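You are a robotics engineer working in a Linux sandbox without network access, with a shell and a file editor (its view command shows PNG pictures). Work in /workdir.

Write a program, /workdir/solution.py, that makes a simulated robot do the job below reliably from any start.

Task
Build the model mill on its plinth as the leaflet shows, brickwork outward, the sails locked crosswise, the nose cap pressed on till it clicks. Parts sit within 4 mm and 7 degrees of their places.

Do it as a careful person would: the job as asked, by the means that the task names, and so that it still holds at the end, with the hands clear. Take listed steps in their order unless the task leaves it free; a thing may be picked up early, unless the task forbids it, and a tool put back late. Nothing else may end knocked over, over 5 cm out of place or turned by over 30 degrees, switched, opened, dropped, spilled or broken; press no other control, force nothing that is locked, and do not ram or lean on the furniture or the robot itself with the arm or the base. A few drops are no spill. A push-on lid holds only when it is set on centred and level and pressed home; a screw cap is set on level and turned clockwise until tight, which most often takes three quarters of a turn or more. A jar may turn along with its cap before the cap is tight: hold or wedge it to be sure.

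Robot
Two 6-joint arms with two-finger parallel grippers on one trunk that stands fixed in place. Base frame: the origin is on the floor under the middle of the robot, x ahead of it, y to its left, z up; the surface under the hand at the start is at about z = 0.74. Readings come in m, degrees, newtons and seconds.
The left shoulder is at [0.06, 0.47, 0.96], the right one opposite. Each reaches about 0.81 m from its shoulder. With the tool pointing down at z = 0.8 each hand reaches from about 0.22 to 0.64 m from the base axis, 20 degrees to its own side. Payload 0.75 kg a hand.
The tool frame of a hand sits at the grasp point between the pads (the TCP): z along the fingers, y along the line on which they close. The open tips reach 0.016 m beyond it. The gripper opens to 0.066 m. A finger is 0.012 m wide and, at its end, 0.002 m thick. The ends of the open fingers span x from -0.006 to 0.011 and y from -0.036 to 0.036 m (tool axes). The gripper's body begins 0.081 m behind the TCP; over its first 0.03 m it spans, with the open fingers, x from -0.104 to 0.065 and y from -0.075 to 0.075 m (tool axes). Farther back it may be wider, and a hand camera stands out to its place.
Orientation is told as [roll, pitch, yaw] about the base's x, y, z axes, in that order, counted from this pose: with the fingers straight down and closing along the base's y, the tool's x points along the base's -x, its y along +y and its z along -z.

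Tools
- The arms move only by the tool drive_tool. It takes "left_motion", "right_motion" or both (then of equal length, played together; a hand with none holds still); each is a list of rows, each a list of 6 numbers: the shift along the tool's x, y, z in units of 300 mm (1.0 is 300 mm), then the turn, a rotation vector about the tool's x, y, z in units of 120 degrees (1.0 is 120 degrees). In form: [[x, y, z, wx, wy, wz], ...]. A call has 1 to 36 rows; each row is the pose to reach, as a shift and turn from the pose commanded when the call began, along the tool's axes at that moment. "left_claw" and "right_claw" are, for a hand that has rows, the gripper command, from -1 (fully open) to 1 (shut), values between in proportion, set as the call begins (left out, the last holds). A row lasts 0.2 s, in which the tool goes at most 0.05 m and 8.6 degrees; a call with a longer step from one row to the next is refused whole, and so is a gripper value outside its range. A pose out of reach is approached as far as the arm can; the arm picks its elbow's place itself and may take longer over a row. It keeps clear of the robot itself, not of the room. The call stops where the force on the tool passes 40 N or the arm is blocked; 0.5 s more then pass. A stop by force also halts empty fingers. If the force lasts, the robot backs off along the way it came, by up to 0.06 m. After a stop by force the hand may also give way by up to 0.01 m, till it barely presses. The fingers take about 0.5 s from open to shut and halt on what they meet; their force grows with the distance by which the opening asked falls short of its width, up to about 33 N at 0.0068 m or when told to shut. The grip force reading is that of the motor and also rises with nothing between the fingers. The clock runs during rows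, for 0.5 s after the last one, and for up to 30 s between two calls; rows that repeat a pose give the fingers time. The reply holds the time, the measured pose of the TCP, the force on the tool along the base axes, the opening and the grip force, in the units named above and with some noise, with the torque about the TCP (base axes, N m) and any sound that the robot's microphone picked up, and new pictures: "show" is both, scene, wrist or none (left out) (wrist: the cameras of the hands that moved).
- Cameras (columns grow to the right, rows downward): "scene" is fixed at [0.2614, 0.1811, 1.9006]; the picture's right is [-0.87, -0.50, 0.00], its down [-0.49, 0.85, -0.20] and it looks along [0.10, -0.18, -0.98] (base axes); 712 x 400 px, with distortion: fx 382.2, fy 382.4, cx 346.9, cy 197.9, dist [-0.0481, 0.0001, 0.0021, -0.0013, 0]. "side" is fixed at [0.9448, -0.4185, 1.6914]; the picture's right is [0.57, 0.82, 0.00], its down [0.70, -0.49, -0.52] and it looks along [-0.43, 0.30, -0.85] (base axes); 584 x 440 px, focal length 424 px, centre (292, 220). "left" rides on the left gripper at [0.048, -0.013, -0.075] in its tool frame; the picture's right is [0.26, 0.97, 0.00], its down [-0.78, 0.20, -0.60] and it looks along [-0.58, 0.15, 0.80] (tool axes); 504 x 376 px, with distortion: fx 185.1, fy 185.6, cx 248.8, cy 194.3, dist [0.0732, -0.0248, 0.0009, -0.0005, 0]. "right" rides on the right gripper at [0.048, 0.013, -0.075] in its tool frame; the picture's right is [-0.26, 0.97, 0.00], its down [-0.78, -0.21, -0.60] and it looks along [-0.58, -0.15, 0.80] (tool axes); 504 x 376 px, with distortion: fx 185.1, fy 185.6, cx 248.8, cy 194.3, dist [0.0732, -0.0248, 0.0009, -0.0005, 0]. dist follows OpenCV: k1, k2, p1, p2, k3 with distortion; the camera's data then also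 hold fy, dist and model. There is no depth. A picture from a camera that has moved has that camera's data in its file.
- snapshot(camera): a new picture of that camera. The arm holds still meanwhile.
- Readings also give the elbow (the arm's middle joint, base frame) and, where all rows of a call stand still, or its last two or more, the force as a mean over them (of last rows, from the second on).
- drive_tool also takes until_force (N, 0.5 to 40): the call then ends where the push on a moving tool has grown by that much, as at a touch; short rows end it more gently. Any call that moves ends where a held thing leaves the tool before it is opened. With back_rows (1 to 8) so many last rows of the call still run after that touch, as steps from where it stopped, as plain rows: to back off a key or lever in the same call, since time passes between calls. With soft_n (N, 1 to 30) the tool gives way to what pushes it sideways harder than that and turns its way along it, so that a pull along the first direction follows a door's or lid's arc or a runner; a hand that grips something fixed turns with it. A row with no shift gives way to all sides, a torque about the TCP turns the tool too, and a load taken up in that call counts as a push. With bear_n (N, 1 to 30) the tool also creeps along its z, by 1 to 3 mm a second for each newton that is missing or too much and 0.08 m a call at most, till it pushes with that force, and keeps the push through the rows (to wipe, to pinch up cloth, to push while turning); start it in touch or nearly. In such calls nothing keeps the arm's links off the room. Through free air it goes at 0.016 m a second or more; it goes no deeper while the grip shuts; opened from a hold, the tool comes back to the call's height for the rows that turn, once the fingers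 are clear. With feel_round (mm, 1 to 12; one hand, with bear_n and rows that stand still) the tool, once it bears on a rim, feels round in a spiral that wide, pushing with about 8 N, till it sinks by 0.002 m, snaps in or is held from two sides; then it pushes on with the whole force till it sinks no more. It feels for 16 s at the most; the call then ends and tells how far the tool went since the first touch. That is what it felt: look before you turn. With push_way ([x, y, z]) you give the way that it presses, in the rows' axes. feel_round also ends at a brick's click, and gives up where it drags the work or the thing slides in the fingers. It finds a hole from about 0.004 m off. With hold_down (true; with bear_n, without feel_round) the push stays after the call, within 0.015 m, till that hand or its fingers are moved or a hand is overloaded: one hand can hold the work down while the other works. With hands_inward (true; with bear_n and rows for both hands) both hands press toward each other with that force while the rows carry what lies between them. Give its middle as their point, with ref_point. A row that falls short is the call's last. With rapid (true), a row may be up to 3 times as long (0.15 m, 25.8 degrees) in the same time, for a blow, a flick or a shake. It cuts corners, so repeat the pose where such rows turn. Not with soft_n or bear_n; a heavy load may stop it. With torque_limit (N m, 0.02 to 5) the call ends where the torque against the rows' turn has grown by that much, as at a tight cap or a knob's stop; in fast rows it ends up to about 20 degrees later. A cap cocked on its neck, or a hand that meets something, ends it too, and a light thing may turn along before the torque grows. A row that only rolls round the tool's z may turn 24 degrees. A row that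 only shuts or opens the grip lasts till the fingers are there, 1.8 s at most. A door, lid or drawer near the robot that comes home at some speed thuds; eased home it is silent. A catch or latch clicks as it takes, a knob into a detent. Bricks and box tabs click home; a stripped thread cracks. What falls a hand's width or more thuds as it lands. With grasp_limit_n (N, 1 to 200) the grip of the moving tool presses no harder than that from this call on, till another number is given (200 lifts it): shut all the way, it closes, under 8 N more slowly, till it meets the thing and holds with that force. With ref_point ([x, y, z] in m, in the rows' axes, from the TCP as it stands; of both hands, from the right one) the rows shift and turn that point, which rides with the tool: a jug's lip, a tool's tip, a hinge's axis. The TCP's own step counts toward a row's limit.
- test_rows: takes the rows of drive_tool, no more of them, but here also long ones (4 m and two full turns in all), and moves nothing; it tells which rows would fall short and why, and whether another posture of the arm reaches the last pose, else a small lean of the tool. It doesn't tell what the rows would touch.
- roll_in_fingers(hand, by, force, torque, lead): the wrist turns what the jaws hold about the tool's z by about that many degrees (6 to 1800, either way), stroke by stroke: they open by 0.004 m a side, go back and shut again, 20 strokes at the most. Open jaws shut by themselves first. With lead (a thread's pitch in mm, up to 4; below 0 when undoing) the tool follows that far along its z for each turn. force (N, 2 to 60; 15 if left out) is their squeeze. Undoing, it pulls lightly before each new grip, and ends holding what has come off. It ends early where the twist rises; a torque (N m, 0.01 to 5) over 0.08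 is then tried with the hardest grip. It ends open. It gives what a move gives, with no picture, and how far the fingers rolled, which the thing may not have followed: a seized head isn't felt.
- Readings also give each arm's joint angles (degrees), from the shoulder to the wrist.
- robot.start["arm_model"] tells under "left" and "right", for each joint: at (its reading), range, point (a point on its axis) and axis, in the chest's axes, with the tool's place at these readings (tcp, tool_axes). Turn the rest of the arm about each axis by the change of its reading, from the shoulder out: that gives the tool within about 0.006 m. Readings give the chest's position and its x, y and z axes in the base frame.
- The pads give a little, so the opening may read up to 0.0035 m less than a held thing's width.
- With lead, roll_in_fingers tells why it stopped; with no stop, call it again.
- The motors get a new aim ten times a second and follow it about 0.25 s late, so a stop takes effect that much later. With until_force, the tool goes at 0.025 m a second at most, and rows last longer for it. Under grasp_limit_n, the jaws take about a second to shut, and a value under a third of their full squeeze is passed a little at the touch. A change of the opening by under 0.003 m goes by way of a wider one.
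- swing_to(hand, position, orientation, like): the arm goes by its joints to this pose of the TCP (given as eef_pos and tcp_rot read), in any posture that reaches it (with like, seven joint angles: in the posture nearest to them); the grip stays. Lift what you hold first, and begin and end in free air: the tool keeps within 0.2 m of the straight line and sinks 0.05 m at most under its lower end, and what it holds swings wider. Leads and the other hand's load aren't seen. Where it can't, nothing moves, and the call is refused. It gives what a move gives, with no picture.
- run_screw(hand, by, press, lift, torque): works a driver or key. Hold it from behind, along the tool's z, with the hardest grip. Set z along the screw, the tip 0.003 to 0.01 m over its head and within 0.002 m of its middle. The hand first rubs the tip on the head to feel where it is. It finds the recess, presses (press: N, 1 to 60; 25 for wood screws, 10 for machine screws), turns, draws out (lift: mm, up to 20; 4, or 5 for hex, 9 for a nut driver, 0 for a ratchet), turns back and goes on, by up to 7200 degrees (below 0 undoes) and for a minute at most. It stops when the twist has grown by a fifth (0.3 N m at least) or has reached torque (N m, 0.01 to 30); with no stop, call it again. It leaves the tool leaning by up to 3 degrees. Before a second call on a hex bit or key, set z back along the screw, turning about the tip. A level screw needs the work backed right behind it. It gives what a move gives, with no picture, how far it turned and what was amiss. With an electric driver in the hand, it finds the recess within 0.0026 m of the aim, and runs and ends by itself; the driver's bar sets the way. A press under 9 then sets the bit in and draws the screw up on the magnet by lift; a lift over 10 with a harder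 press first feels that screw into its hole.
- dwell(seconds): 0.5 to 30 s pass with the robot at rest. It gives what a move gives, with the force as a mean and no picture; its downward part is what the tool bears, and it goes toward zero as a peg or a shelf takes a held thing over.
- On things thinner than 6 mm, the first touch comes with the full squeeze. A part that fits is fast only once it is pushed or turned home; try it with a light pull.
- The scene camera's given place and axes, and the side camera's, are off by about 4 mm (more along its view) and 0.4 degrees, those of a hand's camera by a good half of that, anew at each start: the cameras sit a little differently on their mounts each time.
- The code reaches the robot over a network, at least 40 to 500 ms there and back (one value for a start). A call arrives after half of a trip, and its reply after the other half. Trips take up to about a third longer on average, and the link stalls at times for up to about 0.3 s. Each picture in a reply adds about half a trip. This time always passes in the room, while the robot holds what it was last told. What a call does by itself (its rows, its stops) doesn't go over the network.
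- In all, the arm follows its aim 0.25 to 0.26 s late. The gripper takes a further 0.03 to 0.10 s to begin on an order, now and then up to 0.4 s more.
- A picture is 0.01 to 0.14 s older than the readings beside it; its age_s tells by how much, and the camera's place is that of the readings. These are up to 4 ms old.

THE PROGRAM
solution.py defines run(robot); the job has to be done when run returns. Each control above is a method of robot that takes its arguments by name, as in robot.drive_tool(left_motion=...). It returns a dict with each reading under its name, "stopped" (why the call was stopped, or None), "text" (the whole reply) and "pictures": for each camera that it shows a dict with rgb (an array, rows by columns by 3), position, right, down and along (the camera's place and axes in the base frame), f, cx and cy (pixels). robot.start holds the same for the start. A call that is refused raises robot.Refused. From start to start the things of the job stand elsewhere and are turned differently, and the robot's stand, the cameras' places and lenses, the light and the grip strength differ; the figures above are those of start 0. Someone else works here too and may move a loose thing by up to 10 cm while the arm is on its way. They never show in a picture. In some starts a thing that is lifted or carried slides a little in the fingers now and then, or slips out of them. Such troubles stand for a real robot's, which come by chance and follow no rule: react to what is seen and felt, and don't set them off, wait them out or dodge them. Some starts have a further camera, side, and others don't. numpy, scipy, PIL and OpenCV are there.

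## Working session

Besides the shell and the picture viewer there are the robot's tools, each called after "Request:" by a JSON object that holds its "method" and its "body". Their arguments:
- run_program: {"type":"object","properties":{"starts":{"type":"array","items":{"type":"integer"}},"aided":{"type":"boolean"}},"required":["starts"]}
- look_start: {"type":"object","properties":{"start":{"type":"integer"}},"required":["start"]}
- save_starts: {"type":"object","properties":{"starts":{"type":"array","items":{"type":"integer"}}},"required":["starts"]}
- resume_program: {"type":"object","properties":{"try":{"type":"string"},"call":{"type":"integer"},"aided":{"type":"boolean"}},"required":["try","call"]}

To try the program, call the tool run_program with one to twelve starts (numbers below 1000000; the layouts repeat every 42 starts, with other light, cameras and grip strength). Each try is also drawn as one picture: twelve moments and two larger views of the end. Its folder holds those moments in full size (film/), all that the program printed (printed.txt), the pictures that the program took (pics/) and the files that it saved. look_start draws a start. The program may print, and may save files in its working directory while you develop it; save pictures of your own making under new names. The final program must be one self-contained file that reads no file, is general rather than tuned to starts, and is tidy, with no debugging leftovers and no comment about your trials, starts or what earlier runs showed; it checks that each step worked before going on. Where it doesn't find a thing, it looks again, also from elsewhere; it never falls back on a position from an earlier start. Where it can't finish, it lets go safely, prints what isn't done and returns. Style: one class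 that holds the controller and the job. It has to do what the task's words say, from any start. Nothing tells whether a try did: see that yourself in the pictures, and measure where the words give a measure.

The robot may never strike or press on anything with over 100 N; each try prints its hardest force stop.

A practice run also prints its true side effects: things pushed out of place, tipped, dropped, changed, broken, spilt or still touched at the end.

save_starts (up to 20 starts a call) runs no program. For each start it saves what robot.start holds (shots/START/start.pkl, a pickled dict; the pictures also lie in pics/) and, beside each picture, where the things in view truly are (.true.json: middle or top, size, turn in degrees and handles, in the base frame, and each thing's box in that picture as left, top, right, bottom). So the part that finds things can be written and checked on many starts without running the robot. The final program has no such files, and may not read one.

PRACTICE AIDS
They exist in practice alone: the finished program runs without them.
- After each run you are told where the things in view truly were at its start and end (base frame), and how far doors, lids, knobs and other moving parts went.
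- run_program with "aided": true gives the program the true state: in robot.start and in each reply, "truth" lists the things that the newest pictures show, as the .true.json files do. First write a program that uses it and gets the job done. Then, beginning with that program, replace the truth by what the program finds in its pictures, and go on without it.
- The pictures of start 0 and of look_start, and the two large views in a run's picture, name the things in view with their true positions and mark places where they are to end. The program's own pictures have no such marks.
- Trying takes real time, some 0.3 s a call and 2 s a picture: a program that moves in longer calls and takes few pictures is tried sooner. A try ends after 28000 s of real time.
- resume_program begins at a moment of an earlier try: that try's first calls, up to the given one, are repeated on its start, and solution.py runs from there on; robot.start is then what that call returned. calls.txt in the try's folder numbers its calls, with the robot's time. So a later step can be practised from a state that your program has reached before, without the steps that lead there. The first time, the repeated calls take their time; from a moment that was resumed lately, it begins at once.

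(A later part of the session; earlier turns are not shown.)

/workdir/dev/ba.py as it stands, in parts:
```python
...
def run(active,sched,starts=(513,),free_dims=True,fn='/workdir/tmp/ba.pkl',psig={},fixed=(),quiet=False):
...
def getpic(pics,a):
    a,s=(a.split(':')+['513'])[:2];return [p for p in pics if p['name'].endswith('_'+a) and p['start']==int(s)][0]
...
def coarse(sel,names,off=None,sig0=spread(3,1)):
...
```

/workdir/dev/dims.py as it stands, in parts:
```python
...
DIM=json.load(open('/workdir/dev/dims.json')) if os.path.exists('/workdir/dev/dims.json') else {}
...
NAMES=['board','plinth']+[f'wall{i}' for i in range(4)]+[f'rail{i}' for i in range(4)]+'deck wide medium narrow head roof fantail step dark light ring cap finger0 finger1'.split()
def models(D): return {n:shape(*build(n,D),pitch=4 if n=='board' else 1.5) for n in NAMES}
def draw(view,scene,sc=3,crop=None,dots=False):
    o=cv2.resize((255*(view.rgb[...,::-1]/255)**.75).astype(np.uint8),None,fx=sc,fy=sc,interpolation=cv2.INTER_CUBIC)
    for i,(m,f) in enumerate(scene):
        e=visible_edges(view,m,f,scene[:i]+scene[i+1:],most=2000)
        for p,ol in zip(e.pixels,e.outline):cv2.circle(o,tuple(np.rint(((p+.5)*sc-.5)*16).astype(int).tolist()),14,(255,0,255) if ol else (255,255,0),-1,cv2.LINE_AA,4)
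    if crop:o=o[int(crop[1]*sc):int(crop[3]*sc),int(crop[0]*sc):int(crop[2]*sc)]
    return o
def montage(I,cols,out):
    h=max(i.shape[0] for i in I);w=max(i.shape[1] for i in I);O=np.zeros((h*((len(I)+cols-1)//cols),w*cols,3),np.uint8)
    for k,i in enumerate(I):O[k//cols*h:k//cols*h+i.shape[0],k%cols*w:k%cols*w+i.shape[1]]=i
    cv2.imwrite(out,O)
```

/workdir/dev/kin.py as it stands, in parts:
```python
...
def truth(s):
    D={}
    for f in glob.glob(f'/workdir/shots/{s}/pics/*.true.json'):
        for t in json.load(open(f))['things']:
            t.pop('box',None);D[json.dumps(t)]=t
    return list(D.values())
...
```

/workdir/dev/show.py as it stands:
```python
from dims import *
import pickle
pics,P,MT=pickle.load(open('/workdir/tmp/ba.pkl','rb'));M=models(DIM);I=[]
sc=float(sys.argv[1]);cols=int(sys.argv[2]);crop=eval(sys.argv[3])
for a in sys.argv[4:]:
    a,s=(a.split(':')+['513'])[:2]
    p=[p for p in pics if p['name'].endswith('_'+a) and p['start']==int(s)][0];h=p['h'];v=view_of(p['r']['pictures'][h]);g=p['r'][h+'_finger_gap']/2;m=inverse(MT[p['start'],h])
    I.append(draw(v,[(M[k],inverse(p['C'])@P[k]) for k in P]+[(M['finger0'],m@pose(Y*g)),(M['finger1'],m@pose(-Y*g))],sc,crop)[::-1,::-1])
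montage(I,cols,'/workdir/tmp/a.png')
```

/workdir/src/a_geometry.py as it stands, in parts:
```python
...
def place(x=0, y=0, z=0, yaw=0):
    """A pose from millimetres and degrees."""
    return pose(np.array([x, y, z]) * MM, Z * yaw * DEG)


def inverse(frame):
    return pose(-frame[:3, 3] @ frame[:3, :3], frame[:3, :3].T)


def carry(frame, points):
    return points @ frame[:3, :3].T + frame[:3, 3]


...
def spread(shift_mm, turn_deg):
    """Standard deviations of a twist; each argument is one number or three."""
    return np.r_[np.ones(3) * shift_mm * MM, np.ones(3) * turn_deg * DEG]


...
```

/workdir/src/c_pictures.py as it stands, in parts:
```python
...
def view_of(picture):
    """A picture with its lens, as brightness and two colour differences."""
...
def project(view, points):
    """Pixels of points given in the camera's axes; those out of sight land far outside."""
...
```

View /workdir/start0/pics/000_side.png

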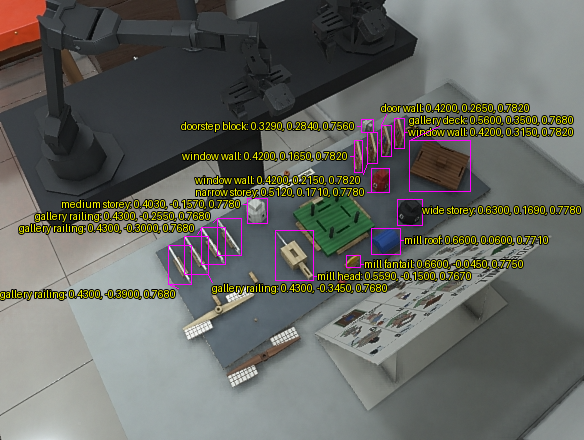

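```bash
cd /workdir; cat tmp/t.py; cat dev/ba0.py dev/m.py dev/c.py; export OMP_NUM_THREADS=1; cd dev; python -c "
import pickle
pics,P,MT=pickle.load(open('/workdir/tmp/ba.pkl','rb'))
print([p['name'] for p in pics if p['start']==513])
"; ls ../tmp/v | head -5; ls ../runs/006_start9/pics | head -40
```

```text
import sys;sys.path.insert(0,'/workdir/dev')
from ba import *
fn='/workdir/tmp/ba.pkl';pics,P,MT=pickle.load(open(fn,'rb'))
P['board']=place(425,-5,751);P['head']=place(465,-150,751);P['cap']=place(339,56,751);P['ring']=place(318,-212,751);P['plinth']=place(435,-5,767.4);pickle.dump((pics,P,MT),open(fn,'wb'))
DIM.update({'head.se':86,'head.te':67,'head.f0':41,'head.f1':61,'head.t1':24,'head.t0':12,'head.sz':20})
N=[n for n in NAMES if n not in('dark','light','finger0','finger1')]
coarse(lambda p:p['name'].startswith('sail'),N)
run(N,[(8,3),(6,2),(6,2),(4,1.5),(4,1),(3,.8)],psig={'plinth':spread(1,.1),'head':spread([3,.2,.1],.1),'ring':spread([2,2,.1],.1),'cap':spread([2,2,.1],.1)},quiet=True)
pics,P,MT=pickle.load(open(fn,'rb'))
montage([ortho(getpic(pics,a),P[k]@place(z=z,yaw=90),(-35,35),(-100,100),.273) for a,k,z in(('r74','light',0),('r77','light',0),('r75','light',0),('r76','light',0),('r79','dark',0),('r82','dark',0),('r80','dark',0),('r81','dark',0))],2,'../tmp/a.png')
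from dims import *
import arm as A, pickle
M=models(DIM)
B=place(420,0,751)
P={'board':B,'plinth':B@place(z=16),'deck':place(561,372,769,84),'wide':place(536,134,751,-166),'medium':place(319,-123,751,-173),'narrow':place(447,184,751,-112),
'head':place(469,-150,751),'roof':place(560,60,764,90),'fantail':place(560,-45,763,90),'step':place(393,355,761,77),
'dark':place(615,-312,767,30),'light':place(455,-320,769,-83),'ring':place(318,-215,751),'cap':place(340,45,751)}
for i in range(4):P[f'wall{i}']=place(320,165+50*i,763,-30);P[f'rail{i}']=place(330,-255-45*i,761)
pics=[]
L=pickle.load(open('/workdir/runs/008_start513/log.pkl','rb'))
for i in list(range(56,89)): n,h,G,r=L[i];pics.append(dict(name=f'{n}_r{i}',start=513,h=h,r=r,cmd=G))
for s in(513,345,471,177):
    L=pickle.load(open(f'/workdir/runs/009_start{s}/log.pkl','rb'))
    for i,(n,h,G,_,r) in enumerate(L):
        if h in A.SIDE and h in r['pictures']:pics.append(dict(name=f'{n}_{i}',start=s,h=h,r=r,cmd=G))
MOUNT={h:pose([.048,-.0125*A.SIDE[h],-.0745],v) for h,v in(('left',[-.54422,-.41922,1.26466]),('right',[-.44807,-.58357,1.75934]))}
rng=np.random.default_rng(0)
for p in pics:
    h=p['h'];v=view_of(p['r']['pictures'][h]);C=A.toolT(p['r'],h)@MOUNT[h];p['C0']=C;g=p['r'][h+'_finger_gap']/2
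    F=[(M['finger0'],inverse(MOUNT[h])@pose(Y*g)),(M['finger1'],inverse(MOUNT[h])@pose(-Y*g))]
    sig=spread(5,2.5)
    for tol,n in((10,1500),(7,600),(5,600),(3,600),(2,400)):
        sc=[(M[k],inverse(C)@P[k]) for k in P]
        E=[visible_edges(v,m,f,sc[:i]+sc[i+1:]+F,most=40) for i,(m,f) in enumerate(sc)]
        pts=np.vstack([carry(f,e.points) for e,(m,f) in zip(E,sc)]);e=Record(normals=np.vstack([e.normals for e in E]))
        w=np.concatenate([np.full(len(e.points),np.sqrt(e.length/max(len(e.points),1))) for e in E])
        tw=rng.normal(size=(n,6))*sig if np.ndim(sig)==1 else rng.multivariate_normal(np.zeros(6),sig,n);tw[0]=0
        s=edge_support(v,e,project(v,(pts[None]-tw[:,None,:3])@rotation(tw[:,3:])),tol)@w/w.sum()
        b=np.argsort(-s)[:20];m=tw[b[:3]].mean(0) if tol<10 else tw[b[0]];sig=np.cov(tw[b].T)*.8;C=nudged(C,m)
    p['C']=C;t=twist_between(p['C0'],C);p['s']=s[b[0]]
    if p['start']==513 and len(p['name'])%2:print(p['name'],(t[:3]*1e3).round(1),(t[3:]/DEG).round(1),s[b[0]].round(2))
pickle.dump((pics,P,{(s,h):MOUNT[h] for s in(513,345,471,177) for h in MOUNT}),open('/workdir/tmp/ba.pkl','wb'))
#!/usr/bin/env python3
"""montage: m.py out cols scale [rot] files..."""
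import sys,cv2,numpy as np
out,cols,sc=sys.argv[1],int(sys.argv[2]),float(sys.argv[3]);fs=sys.argv[4:]
rot=fs[0]=='rot'
if rot: fs=fs[1:]
I=[]
for f in fs:
    i=cv2.imread(f)
    if rot:i=i[::-1,::-1]
    i=cv2.resize(i,None,fx=sc,fy=sc,interpolation=cv2.INTER_CUBIC if sc>=1 else cv2.INTER_AREA);cv2.putText(i,f.split('/')[-1][:-4],(3,14),0,0.5,(0,255,255),1);I.append(i)
h=max(i.shape[0] for i in I);w=max(i.shape[1] for i in I)
O=np.zeros((h*((len(I)+cols-1)//cols),w*cols,3),np.uint8)
for k,i in enumerate(I):O[k//cols*h:k//cols*h+i.shape[0],k%cols*w:k%cols*w+i.shape[1]]=i
cv2.imwrite(out,O)
#!/usr/bin/env python3
"""crop montage of wrist pictures turned upright: c.py out cols scale x0 y0 x1 y1 files"""
import sys,cv2,numpy as np
out,cols,sc=sys.argv[1],int(sys.argv[2]),float(sys.argv[3]);x0,y0,x1,y1=map(int,sys.argv[4:8]);I=[]
for f in sys.argv[8:]:
    i=cv2.imread(f)[y0:y1,x0:x1][::-1,::-1]
    i=(255*(i/255.)**.75).astype(np.uint8)
    i=cv2.resize(i,None,fx=sc,fy=sc,interpolation=cv2.INTER_CUBIC);cv2.putText(i,f.split('/')[-1][:-4],(3,14),0,0.5,(0,255,255),1);I.append(i)
h,w=I[0].shape[:2]
O=np.zeros((h*((len(I)+cols-1)//cols),w*cols,3),np.uint8)
for k,i in enumerate(I):O[k//cols*h:k//cols*h+i.shape[0],k%cols*w:k%cols*w+i.shape[1]]=i
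cv2.imwrite(out,O)
['head_r56', 'head_r57', 'head_r58', 'head_r59', 'fantail_r60', 'fantail_r61', 'fantail_r62', 'medium_r63', 'medium_r64', 'medium_r65', 'medium_r66', 'medium_r67', 'rail_r68', 'rail_r69', 'rail_r70', 'rail_r71', 'rail_r72', 'rail_r73', 'sailA_r74', 'sailA_r75', 'sailA_r76', 'sailA_r77', 'sailA_r78', 'sailB_r79', 'sailB_r80', 'sailB_r81', 'sailB_r82', 'ring_r83', 'ring_r84', 'ring_r85', 'cap_r86', 'cap_r87', 'cap_r88', 'plinth_6', 'plinth_7', 'plinth_8', 'plinthfront_9', 'roof_10', 'roof_11', 'wide_12', 'wide_13', 'wide_14', 'narrow_15', 'narrow_16', 'narrow_17', 'deck_18', 'deck_19', 'deck_20', 'step_21', 'step_22', 'step_23', 'wall_24', 'wall_25', 'wall_26', 'wall4_27', 'wall4_28', 'step0_29', 'step_31', 'step_33', 'step_35', 'step_37', 'step_39', 'step0_40', 'step_42', 'step_44', 'step_46', 'step_48', 'step_50', 'step0_53', 'step_55', 'step_57', 'step_59', 'step_61', 'step_63', 'step0_64', 'step_66', 'step_68', 'step_70', 'step_72', 'step_74']
000_scene.png
001_side.png
002_leaf0.165_0.05.png
003_leaf0.165_0.13.png
004_leaf0.165_0.215.png
000_left.json
000_left.png
000_right.json
000_right.png
000_scene.json
000_scene.png
000_side.json
000_side.png
003_left.json
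003_left.png
005_left.json
005_left.png
```

```bash
cd /workdir/dev; export OMP_NUM_THREADS=1; cat > ../tmp/t.py <<'E'
import sys;sys.path.insert(0,'/workdir/dev')
from ba import *
fn='/workdir/tmp/ba.pkl';pics,P,MT=pickle.load(open(fn,'rb'))
P['light']=place(455,-310,770,-89.5);P['dark']=P['dark']@place(1,4,-5,-2.5);pickle.dump((pics,P,MT),open(fn,'wb'))
for k in list(DIM):
    if k.startswith('sail'):del DIM[k]
json.dump(DIM,open('/workdir/dev/dims.json','w'))
E
python ../tmp/t.py; python show.py 1.6 3 "(50,0,450,260)" r74 r75 r76 r77 r78 r79 r80 r81 r82
```

```text
(no output)
```

View /workdir/tmp/a.png

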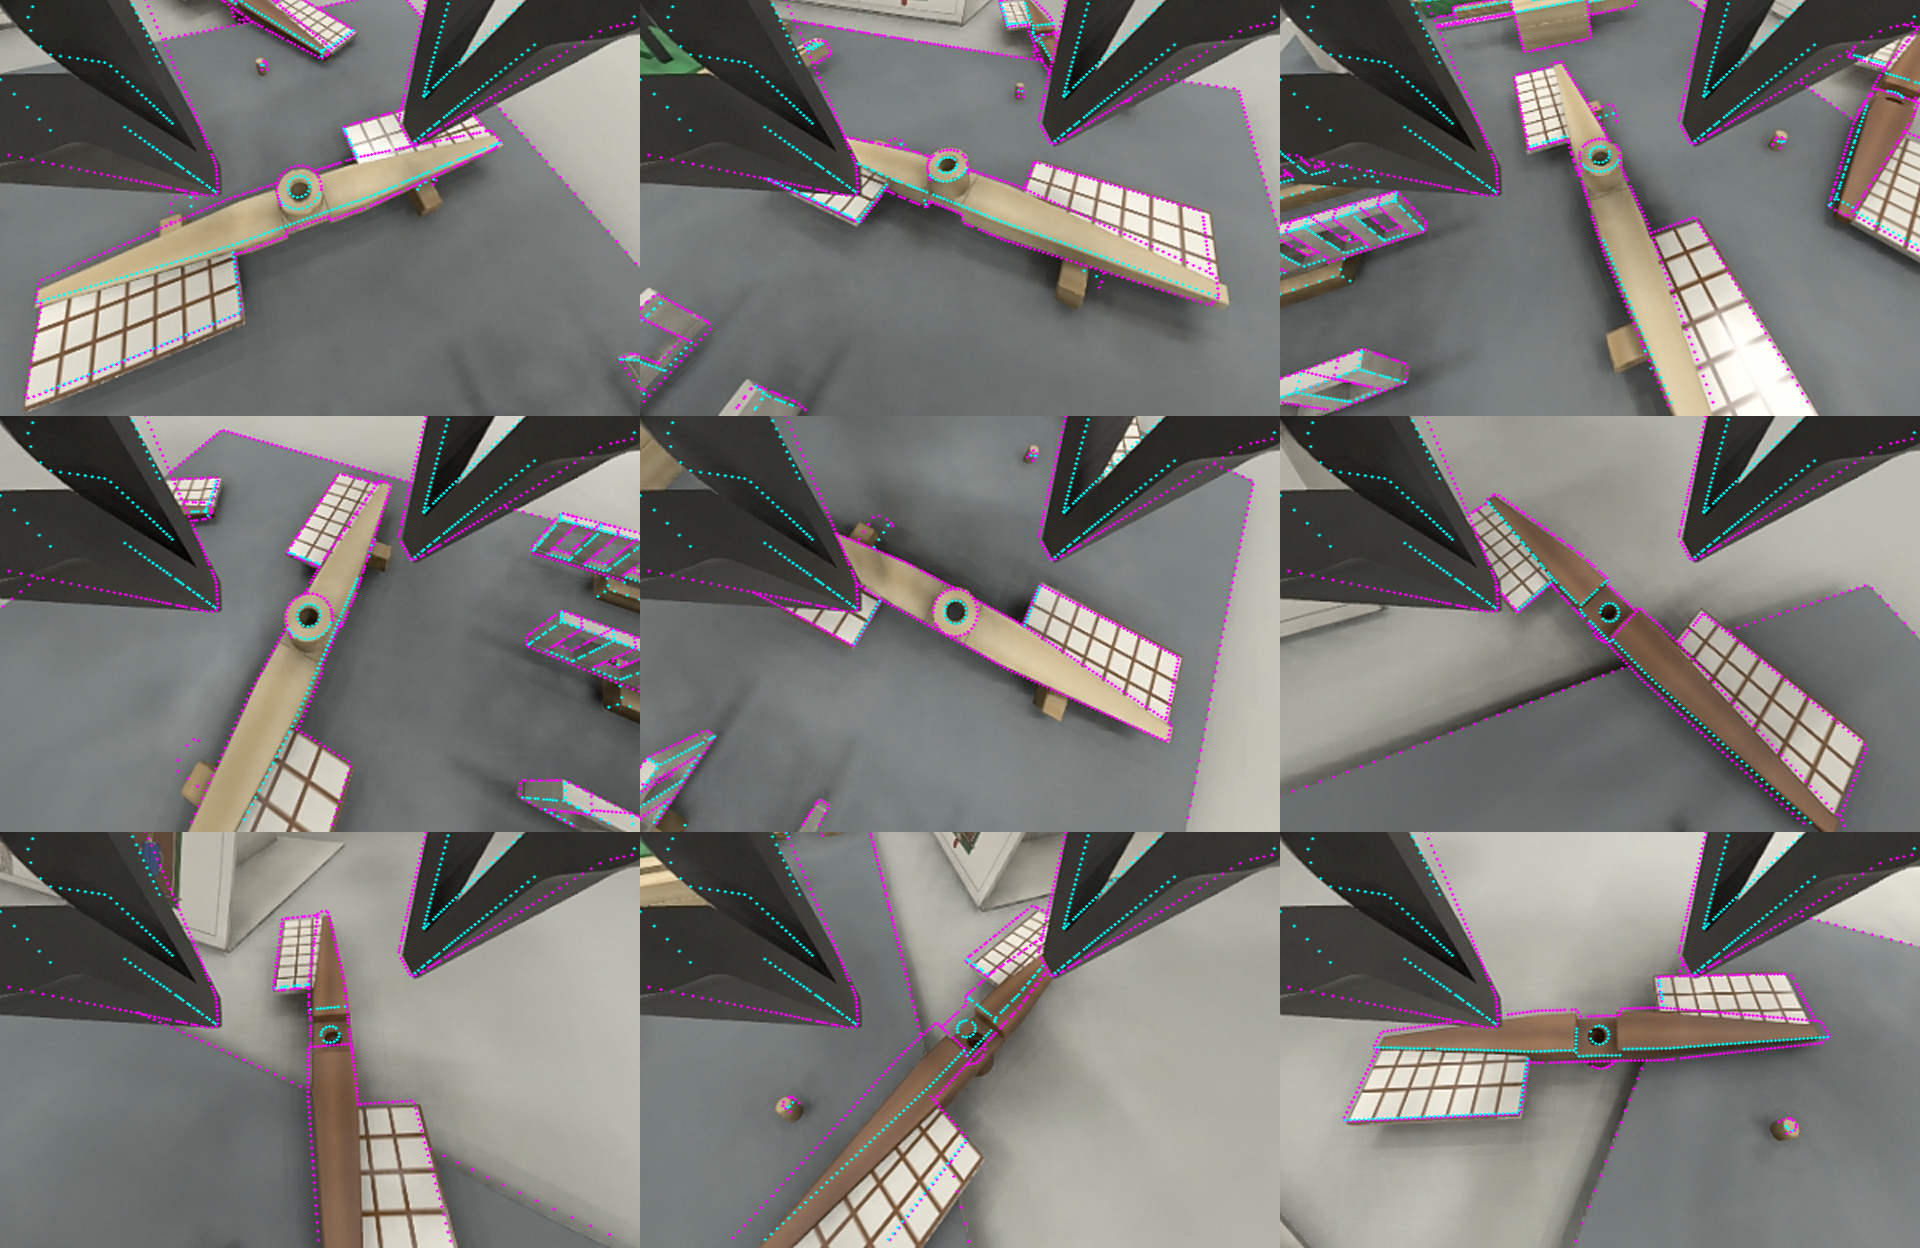

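```bash
cd /workdir/dev; export OMP_NUM_THREADS=1; cat > ../tmp/t.py <<'E'
import sys;sys.path.insert(0,'/workdir/dev')
from ba import *
fn='/workdir/tmp/ba.pkl';pics,P,MT=pickle.load(open(fn,'rb'))
I=[]
for a,k in(('r74','light'),('r75','light'),('r81','dark'),('r82','dark')):
    p=getpic(pics,a);v=view_of(p['r']['pictures']['right']);c=project(v,(inverse(p['C'])@P[k])[:3,3])
    I.append(draw(v,[],5,(c[0]-90,c[1]-55,c[0]+90,c[1]+45))[::-1,::-1])
montage(I,2,'../tmp/a.png')
E
python ../tmp/t.py
```

```text
(no output)
```

View /workdir/tmp/a.png

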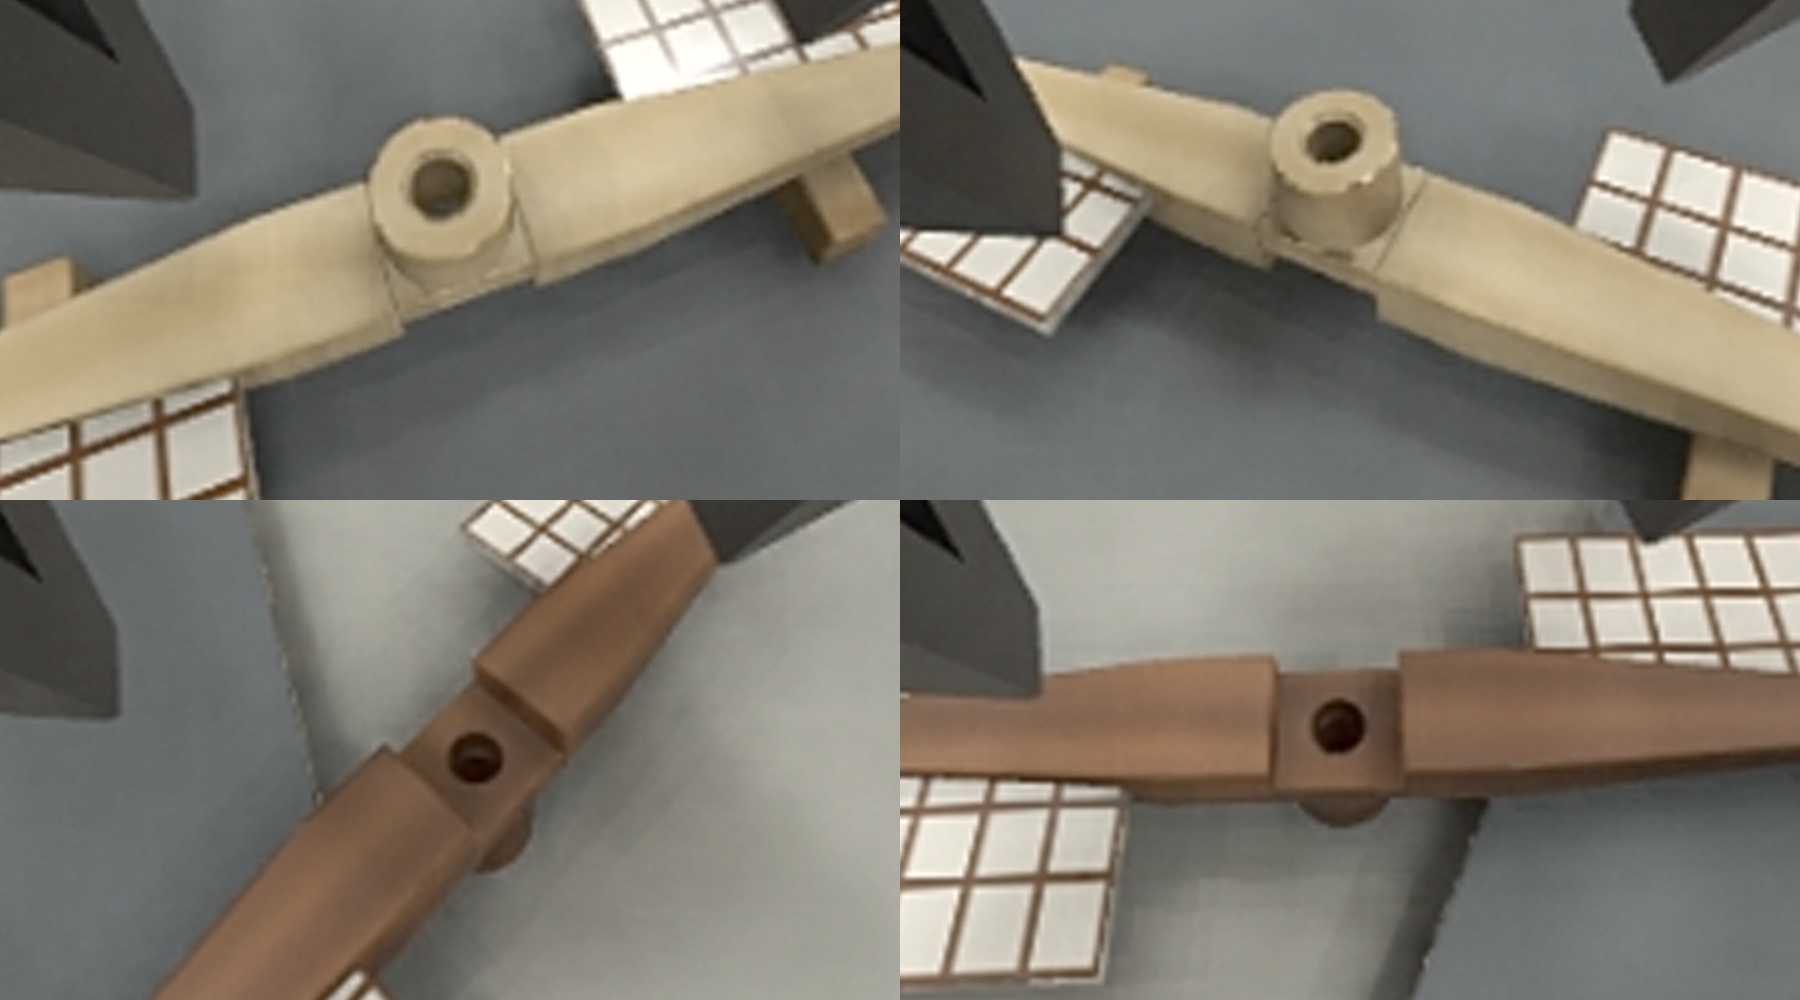

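```bash
cd /workdir/dev; export OMP_NUM_THREADS=1; cat > ../tmp/t.py <<'E'
import sys;sys.path.insert(0,'/workdir/dev')
from ba import *
DIM.update({'board.bpx':35,'board.bpy':-255,'board.bpy2':-355,'board.bx':30,'board.by':7,'board.bh':12,'board.pd':5,'board.p1x':120,'board.p1y':-305,'sail.et':4,'sail.t':5})
N=[n for n in NAMES if n not in('finger0','finger1')]
coarse(lambda p:p['name'].startswith('sailB_r81'),N)
run(N,[(6,2),(6,2),(4,1.5),(4,1.5),(4,1),(4,1),(3,.8),(3,.8),(3,.6),(3,.6)],psig={'plinth':spread(1,.1),'light':spread(3,3),'dark':spread(3,3)})
E
time python ../tmp/t.py;python show.py 1.6 3 "(50,0,450,260)" r74 r75 r76 r77 r78 r79 r80 r81 r82
```

```text
board:0.79/0.26 plinth:0.81/0.23 wall0:0.82/0.29 wall1:0.81/0.31 wall2:0.80/0.31 wall3:0.82/0.29 rail0:0.73/0.32 rail1:0.74/0.32 rail2:0.75/0.31 rail3:0.76/0.30 deck:0.82/0.25 wide:0.81/0.30 medium:0.81/0.31 narrow:0.77/0.35 head:0.81/0.25 roof:0.78/0.26 fantail:0.78/0.37 step:0.77/0.29 dark:0.80/0.31 light:0.81/0.30 ring:0.82/0.41 cap:0.60/0.42

board: x0=-169.8 x1=169.7 y0=-419.8 y1=419.8 wl=51.7 ww=17.7 wh=11.7 rl=51.9 rw=16.0 rh=8.9 ox=27.8? oy=41.8? oh=13.0? fx=17.8 fy=33.7 fh=10.9 sx=20.3 sy=31.9 sh=12.1 spx=-105.5 spy=385.1 st0=75.7 st1=85.3 stl=97.0 sth=8.0 bpy=-255.1 bpy2=-355.1 bx=26.0 by=7.7 bh=11.8 bpx=31.9 p1x=120.5 p1y=-306.0 p2x=-123.1 p2y=48.8 pd=3.8 ph=6.7 l0=-161.2 l1=-146.9 lw=110.0 
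plinth: w=149.8 h=15.8 p0=36.3 p1=42.9 ph=47.0 s0=35.7 s1=42.2 sl=40.7 k0=-64.3 k1=-52.6 kw=20.7 b0=-74.7 b1=-64.4 bw=30.1 
wall: t=5.9 h=49.4 tl=32.4? ww=20.4 w0=15.0 w1=37.0 dw=21.0 d0=9.3 d1=42.2 
rail: t=3.9 h=23.6 pw=5.1 b=3.4 u=23.6 tl=41.5? 
deck: p=24.1 ph=18.3 pc=1.4 t=7.8 pcz=3.7? u=70.0? s0=56.9 s1=61.3 sl=40.9 
st: p=23.9 h=37.0 pc=1.0 
wide: a=57.8 b=51.9 
st: pcz=2.6 ww=6.3 w0=13.5 w1=23.8 
medium: a=51.7 b=46.1 
narrow: a=45.9 b=40.0 
head: h=32.0 x0=27.8 sd=1.3 se=82.7 sz=23.8 x1=25.9 w=39.8 te=69.6 tw=11.8 t0=12.4 t1=23.1 kl=24.7 kw=10.8 f0=43.4 f1=64.1 fw=4.7 
roof: h=27.9 w=22.8 z1=9.4 w2=14.8 z2=21.1 l=53.9 tl=22.0? tw=10.0? 
fantail: t=3.8 h=36.6 w0=12.3? z0=-0.6? w1=18.4 z1=12.1? z2=25.7 w3=7.7 tl=21.9? 
step: h=14.0 w=31.8 h1=6.9 x1=-1.9 p0=-4.5 p1=3.6 pw=19.1? 
sail: w=7.9 t=4.9 g=8.5 L=88.0 e=2.5 et=1.9 k=22.9? c0=27.6 c1=86.7 cw=27.2 cz0=1.1 cz1=1.2 
dark: hub=16.5 
sail: hd=15.6 
dark: nz=-0.1 mz=0.5 
sail: hole=6.8 
light: hub=16.5 nz=0.1 mz=5.3 
ring: d=15.3 h=10.9 c=0.0 hole=6.7 
cap: d=17.4 h=23.4? h1=14.4? d2=13.8 h2=22.3 d3=6.3? 
plinth [435.   -5.  767.3] [-0.1 -0.2 -0. ]
dark [ 615.9 -309.3  758.4] [ 0.3  0.  27.7]
light [ 455.1 -310.1  767.9] [  0.1  -0.1 -90. ]
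real	0m46.431s
user	0m45.537s
sys	0m0.775s
```

View /workdir/tmp/a.png

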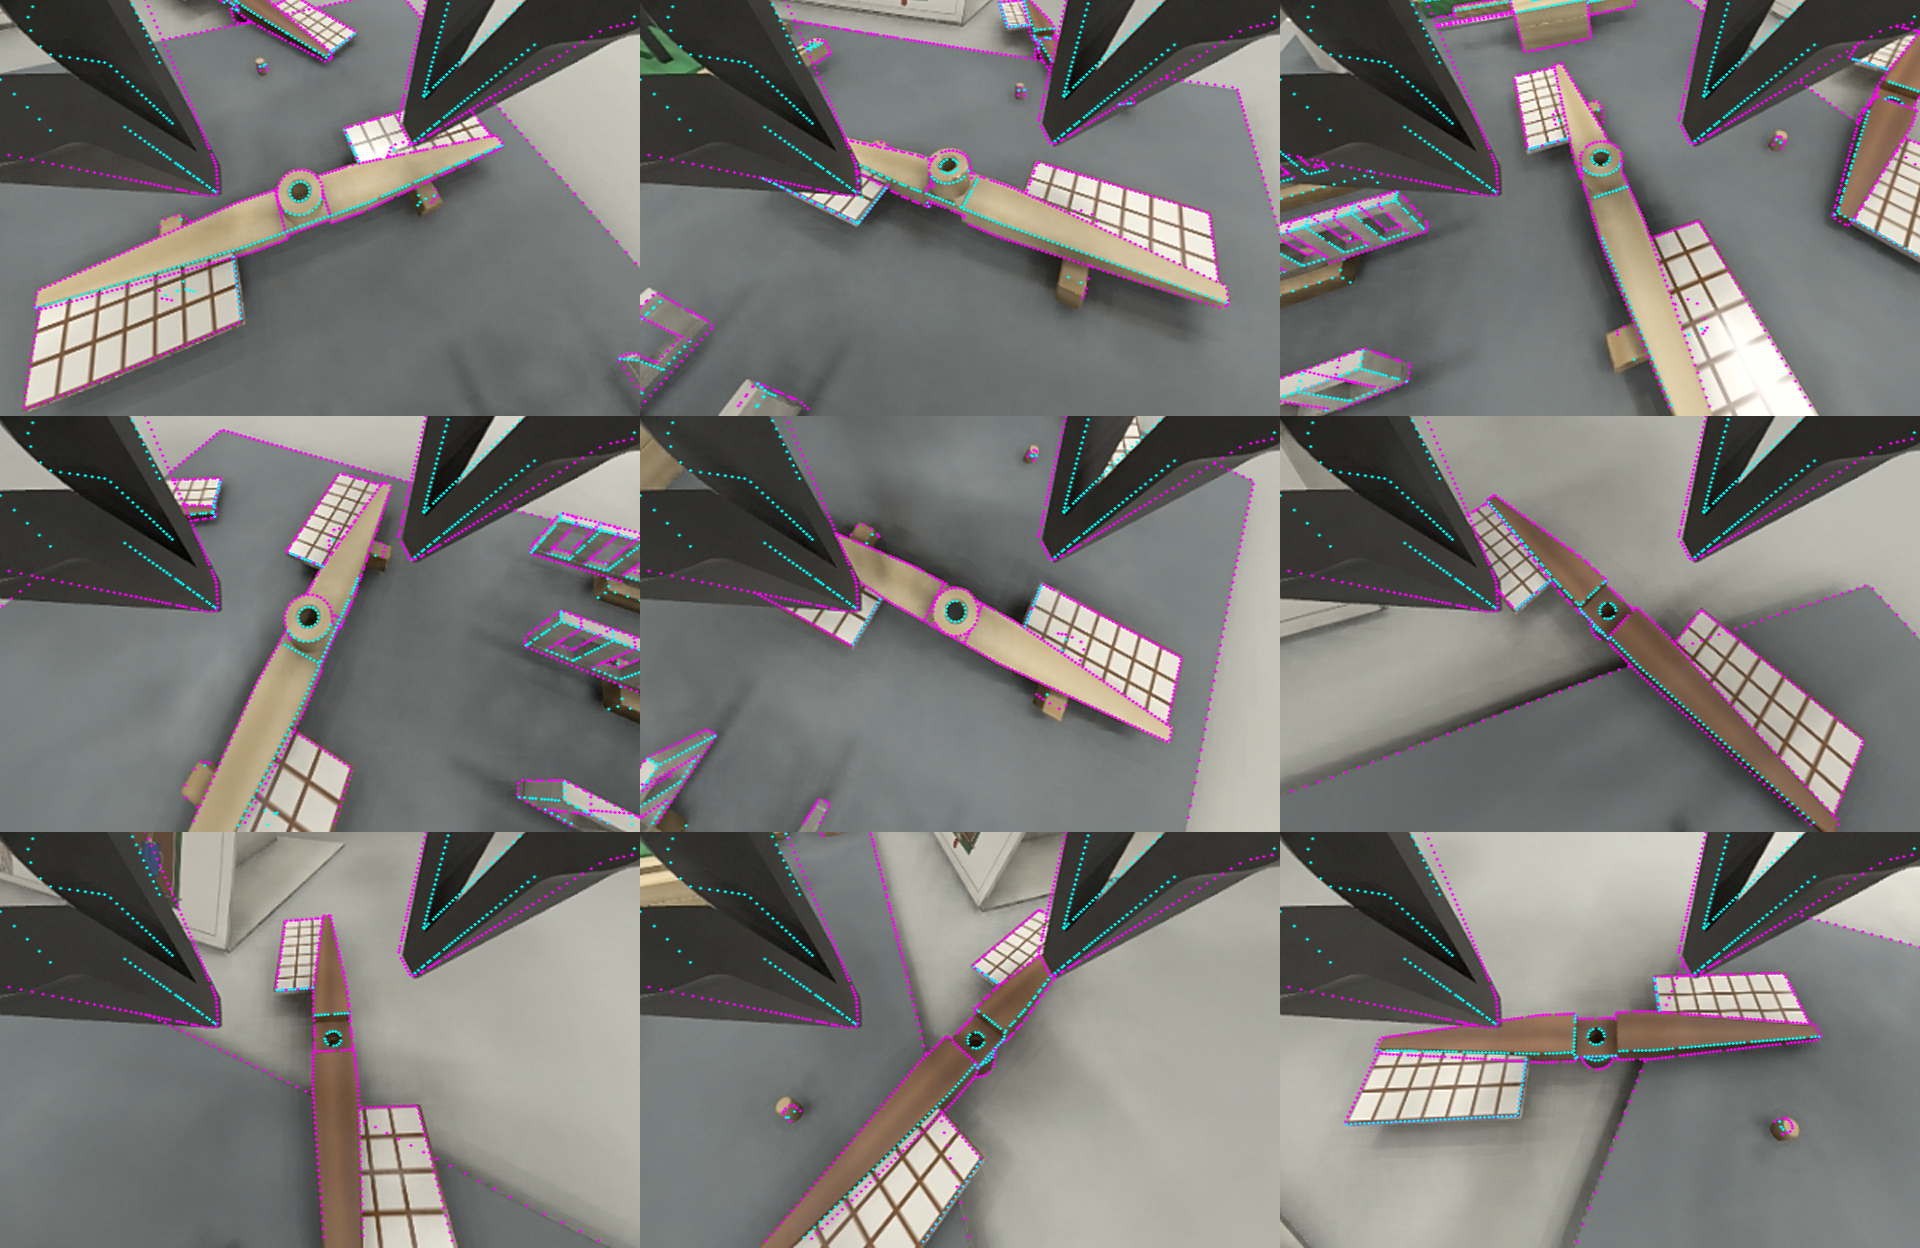

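```bash
cd /workdir/dev; export OMP_NUM_THREADS=1; cat > z.py <<'E'
"""z.py scale halfw halfh cols overlay pic:part[:dx,dy,dz] ..."""
from ba import *
pics,P,MT=pickle.load(open('/workdir/tmp/ba.pkl','rb'));M=models(DIM)
sc,w,hh,cols,ov=map(float,sys.argv[1:6]);I=[]
for a in sys.argv[6:]:
    a,k,o=(a.split(':')+['0,0,0'])[:3];p=getpic(pics,a);h=p['h'];v=view_of(p['r']['pictures'][h]);c=project(v,carry(inverse(p['C'])@P[k],np.array(eval(o))*MM)).round();c=np.clip(c,[w,hh],v.size-[w,hh])
    for S in ([[]] if ov!=1 else [])+([[(M[k],inverse(p['C'])@P[k])]] if ov else []):I.append(draw(v,S,sc,(c[0]-w,c[1]-hh,c[0]+w,c[1]+hh))[::-1,::-1])
montage(I,int(cols),'/workdir/tmp/a.png')
E
python - <<'E'
import json
D=json.load(open('dims.json'))
D.update({'head.sd':6,'head.se':86,'head.sz':20,'sail.cz0':-1,'sail.cz1':1,'dark.mz':5,'light.mz':5,'rail.h':23,'rail.u':19,'rail.b':4})
json.dump(D,open('dims.json','w'))
from kin import *
print(sorted({tuple(t['foot_top_z']) for s in range(42) for t in truth(s) if 'storey' in t['name']}))
E
python z.py 4 110 70 2 1 r56:head:-10,0,15 r57:head:-10,0,15 r58:head:-10,0,15 r59:head:-10,0,15
```

```text
[(0.738, 0.808), (0.739, 0.807), (0.739, 0.808), (0.739, 0.809), (0.739, 0.811), (0.74, 0.795), (0.751, 0.806)]
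```

View /workdir/tmp/a.png

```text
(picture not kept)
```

```bash
cd /workdir/dev; export OMP_NUM_THREADS=1; python - <<'E'
import json
D=json.load(open('dims.json'))
D.update({'head.sd':6,'head.se':84,'head.sz':22})
json.dump(D,open('dims.json','w'))
from kin import *
for t in truth(513):print(t)
E
python z.py 3.5 130 70 2 1 r56:head:-60,0,15 r57:head:-65,0,15 r58:head:-50,0,15 r59:head:-50,0,15 6:plinth:-30,0,10 9:plinth:-30,0,10
```

```text
{'name': 'door wall', 'centre': [0.32, 0.265, 0.782], 'size': [0.071, 0.006, 0.061], 'yaw': -30.0, 'tilt': 0, 'foot_top_z': [0.752, 0.813]}
{'name': 'window wall', 'centre': [0.32, 0.165, 0.782], 'size': [0.071, 0.006, 0.061], 'yaw': -30.0, 'tilt': 0, 'foot_top_z': [0.752, 0.813]}
{'name': 'window wall', 'centre': [0.32, 0.215, 0.782], 'size': [0.071, 0.006, 0.061], 'yaw': -30.0, 'tilt': 0, 'foot_top_z': [0.752, 0.813]}
{'name': 'window wall', 'centre': [0.32, 0.315, 0.782], 'size': [0.071, 0.006, 0.061], 'yaw': -30.0, 'tilt': 0, 'foot_top_z': [0.752, 0.813]}
{'name': 'doorstep block', 'centre': [0.393, 0.355, 0.763], 'size': [0.032, 0.028, 0.025], 'yaw': -13.0, 'tilt': 0, 'foot_top_z': [0.751, 0.776]}
{'name': 'gallery deck', 'centre': [0.561, 0.372, 0.768], 'size': [0.132, 0.132, 0.034], 'yaw': 84.0, 'tilt': 0, 'foot_top_z': [0.751, 0.785]}
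{'name': 'gallery railing', 'centre': [0.33, -0.255, 0.768], 'size': [0.108, 0.004, 0.032], 'yaw': 0.0, 'tilt': 0, 'foot_top_z': [0.752, 0.784]}
{'name': 'gallery railing', 'centre': [0.33, -0.3, 0.768], 'size': [0.108, 0.004, 0.032], 'yaw': 0.0, 'tilt': 0, 'foot_top_z': [0.752, 0.784]}
{'name': 'gallery railing', 'centre': [0.33, -0.345, 0.768], 'size': [0.108, 0.004, 0.032], 'yaw': 0.0, 'tilt': 0, 'foot_top_z': [0.752, 0.784]}
{'name': 'gallery railing', 'centre': [0.33, -0.39, 0.768], 'size': [0.108, 0.004, 0.032], 'yaw': 0.0, 'tilt': 0, 'foot_top_z': [0.752, 0.784]}
{'name': 'wide storey', 'centre': [0.536, 0.134, 0.778], 'size': [0.058, 0.058, 0.055], 'yaw': -166.0, 'tilt': 0, 'foot_top_z': [0.751, 0.806]}
{'name': 'medium storey', 'centre': [0.319, -0.123, 0.778], 'size': [0.052, 0.052, 0.055], 'yaw': -173.0, 'tilt': 0, 'foot_top_z': [0.751, 0.806]}
{'name': 'narrow storey', 'centre': [0.447, 0.184, 0.778], 'size': [0.046, 0.046, 0.055], 'yaw': -112.0, 'tilt': 0, 'foot_top_z': [0.751, 0.806]}
{'name': 'mill head', 'centre': [0.459, -0.15, 0.767], 'size': [0.04, 0.032, 0.153], 'yaw': -90.0, 'tilt': 90, 'foot_top_z': [0.751, 0.783]}
{'name': 'mill roof', 'centre': [0.56, 0.06, 0.771], 'size': [0.046, 0.054, 0.039], 'yaw': 0.0, 'tilt': 0, 'foot_top_z': [0.752, 0.791]}
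{'name': 'mill fantail', 'centre': [0.56, -0.045, 0.775], 'size': [0.037, 0.004, 0.047], 'yaw': -90.0, 'tilt': 0, 'foot_top_z': [0.752, 0.799]}
```

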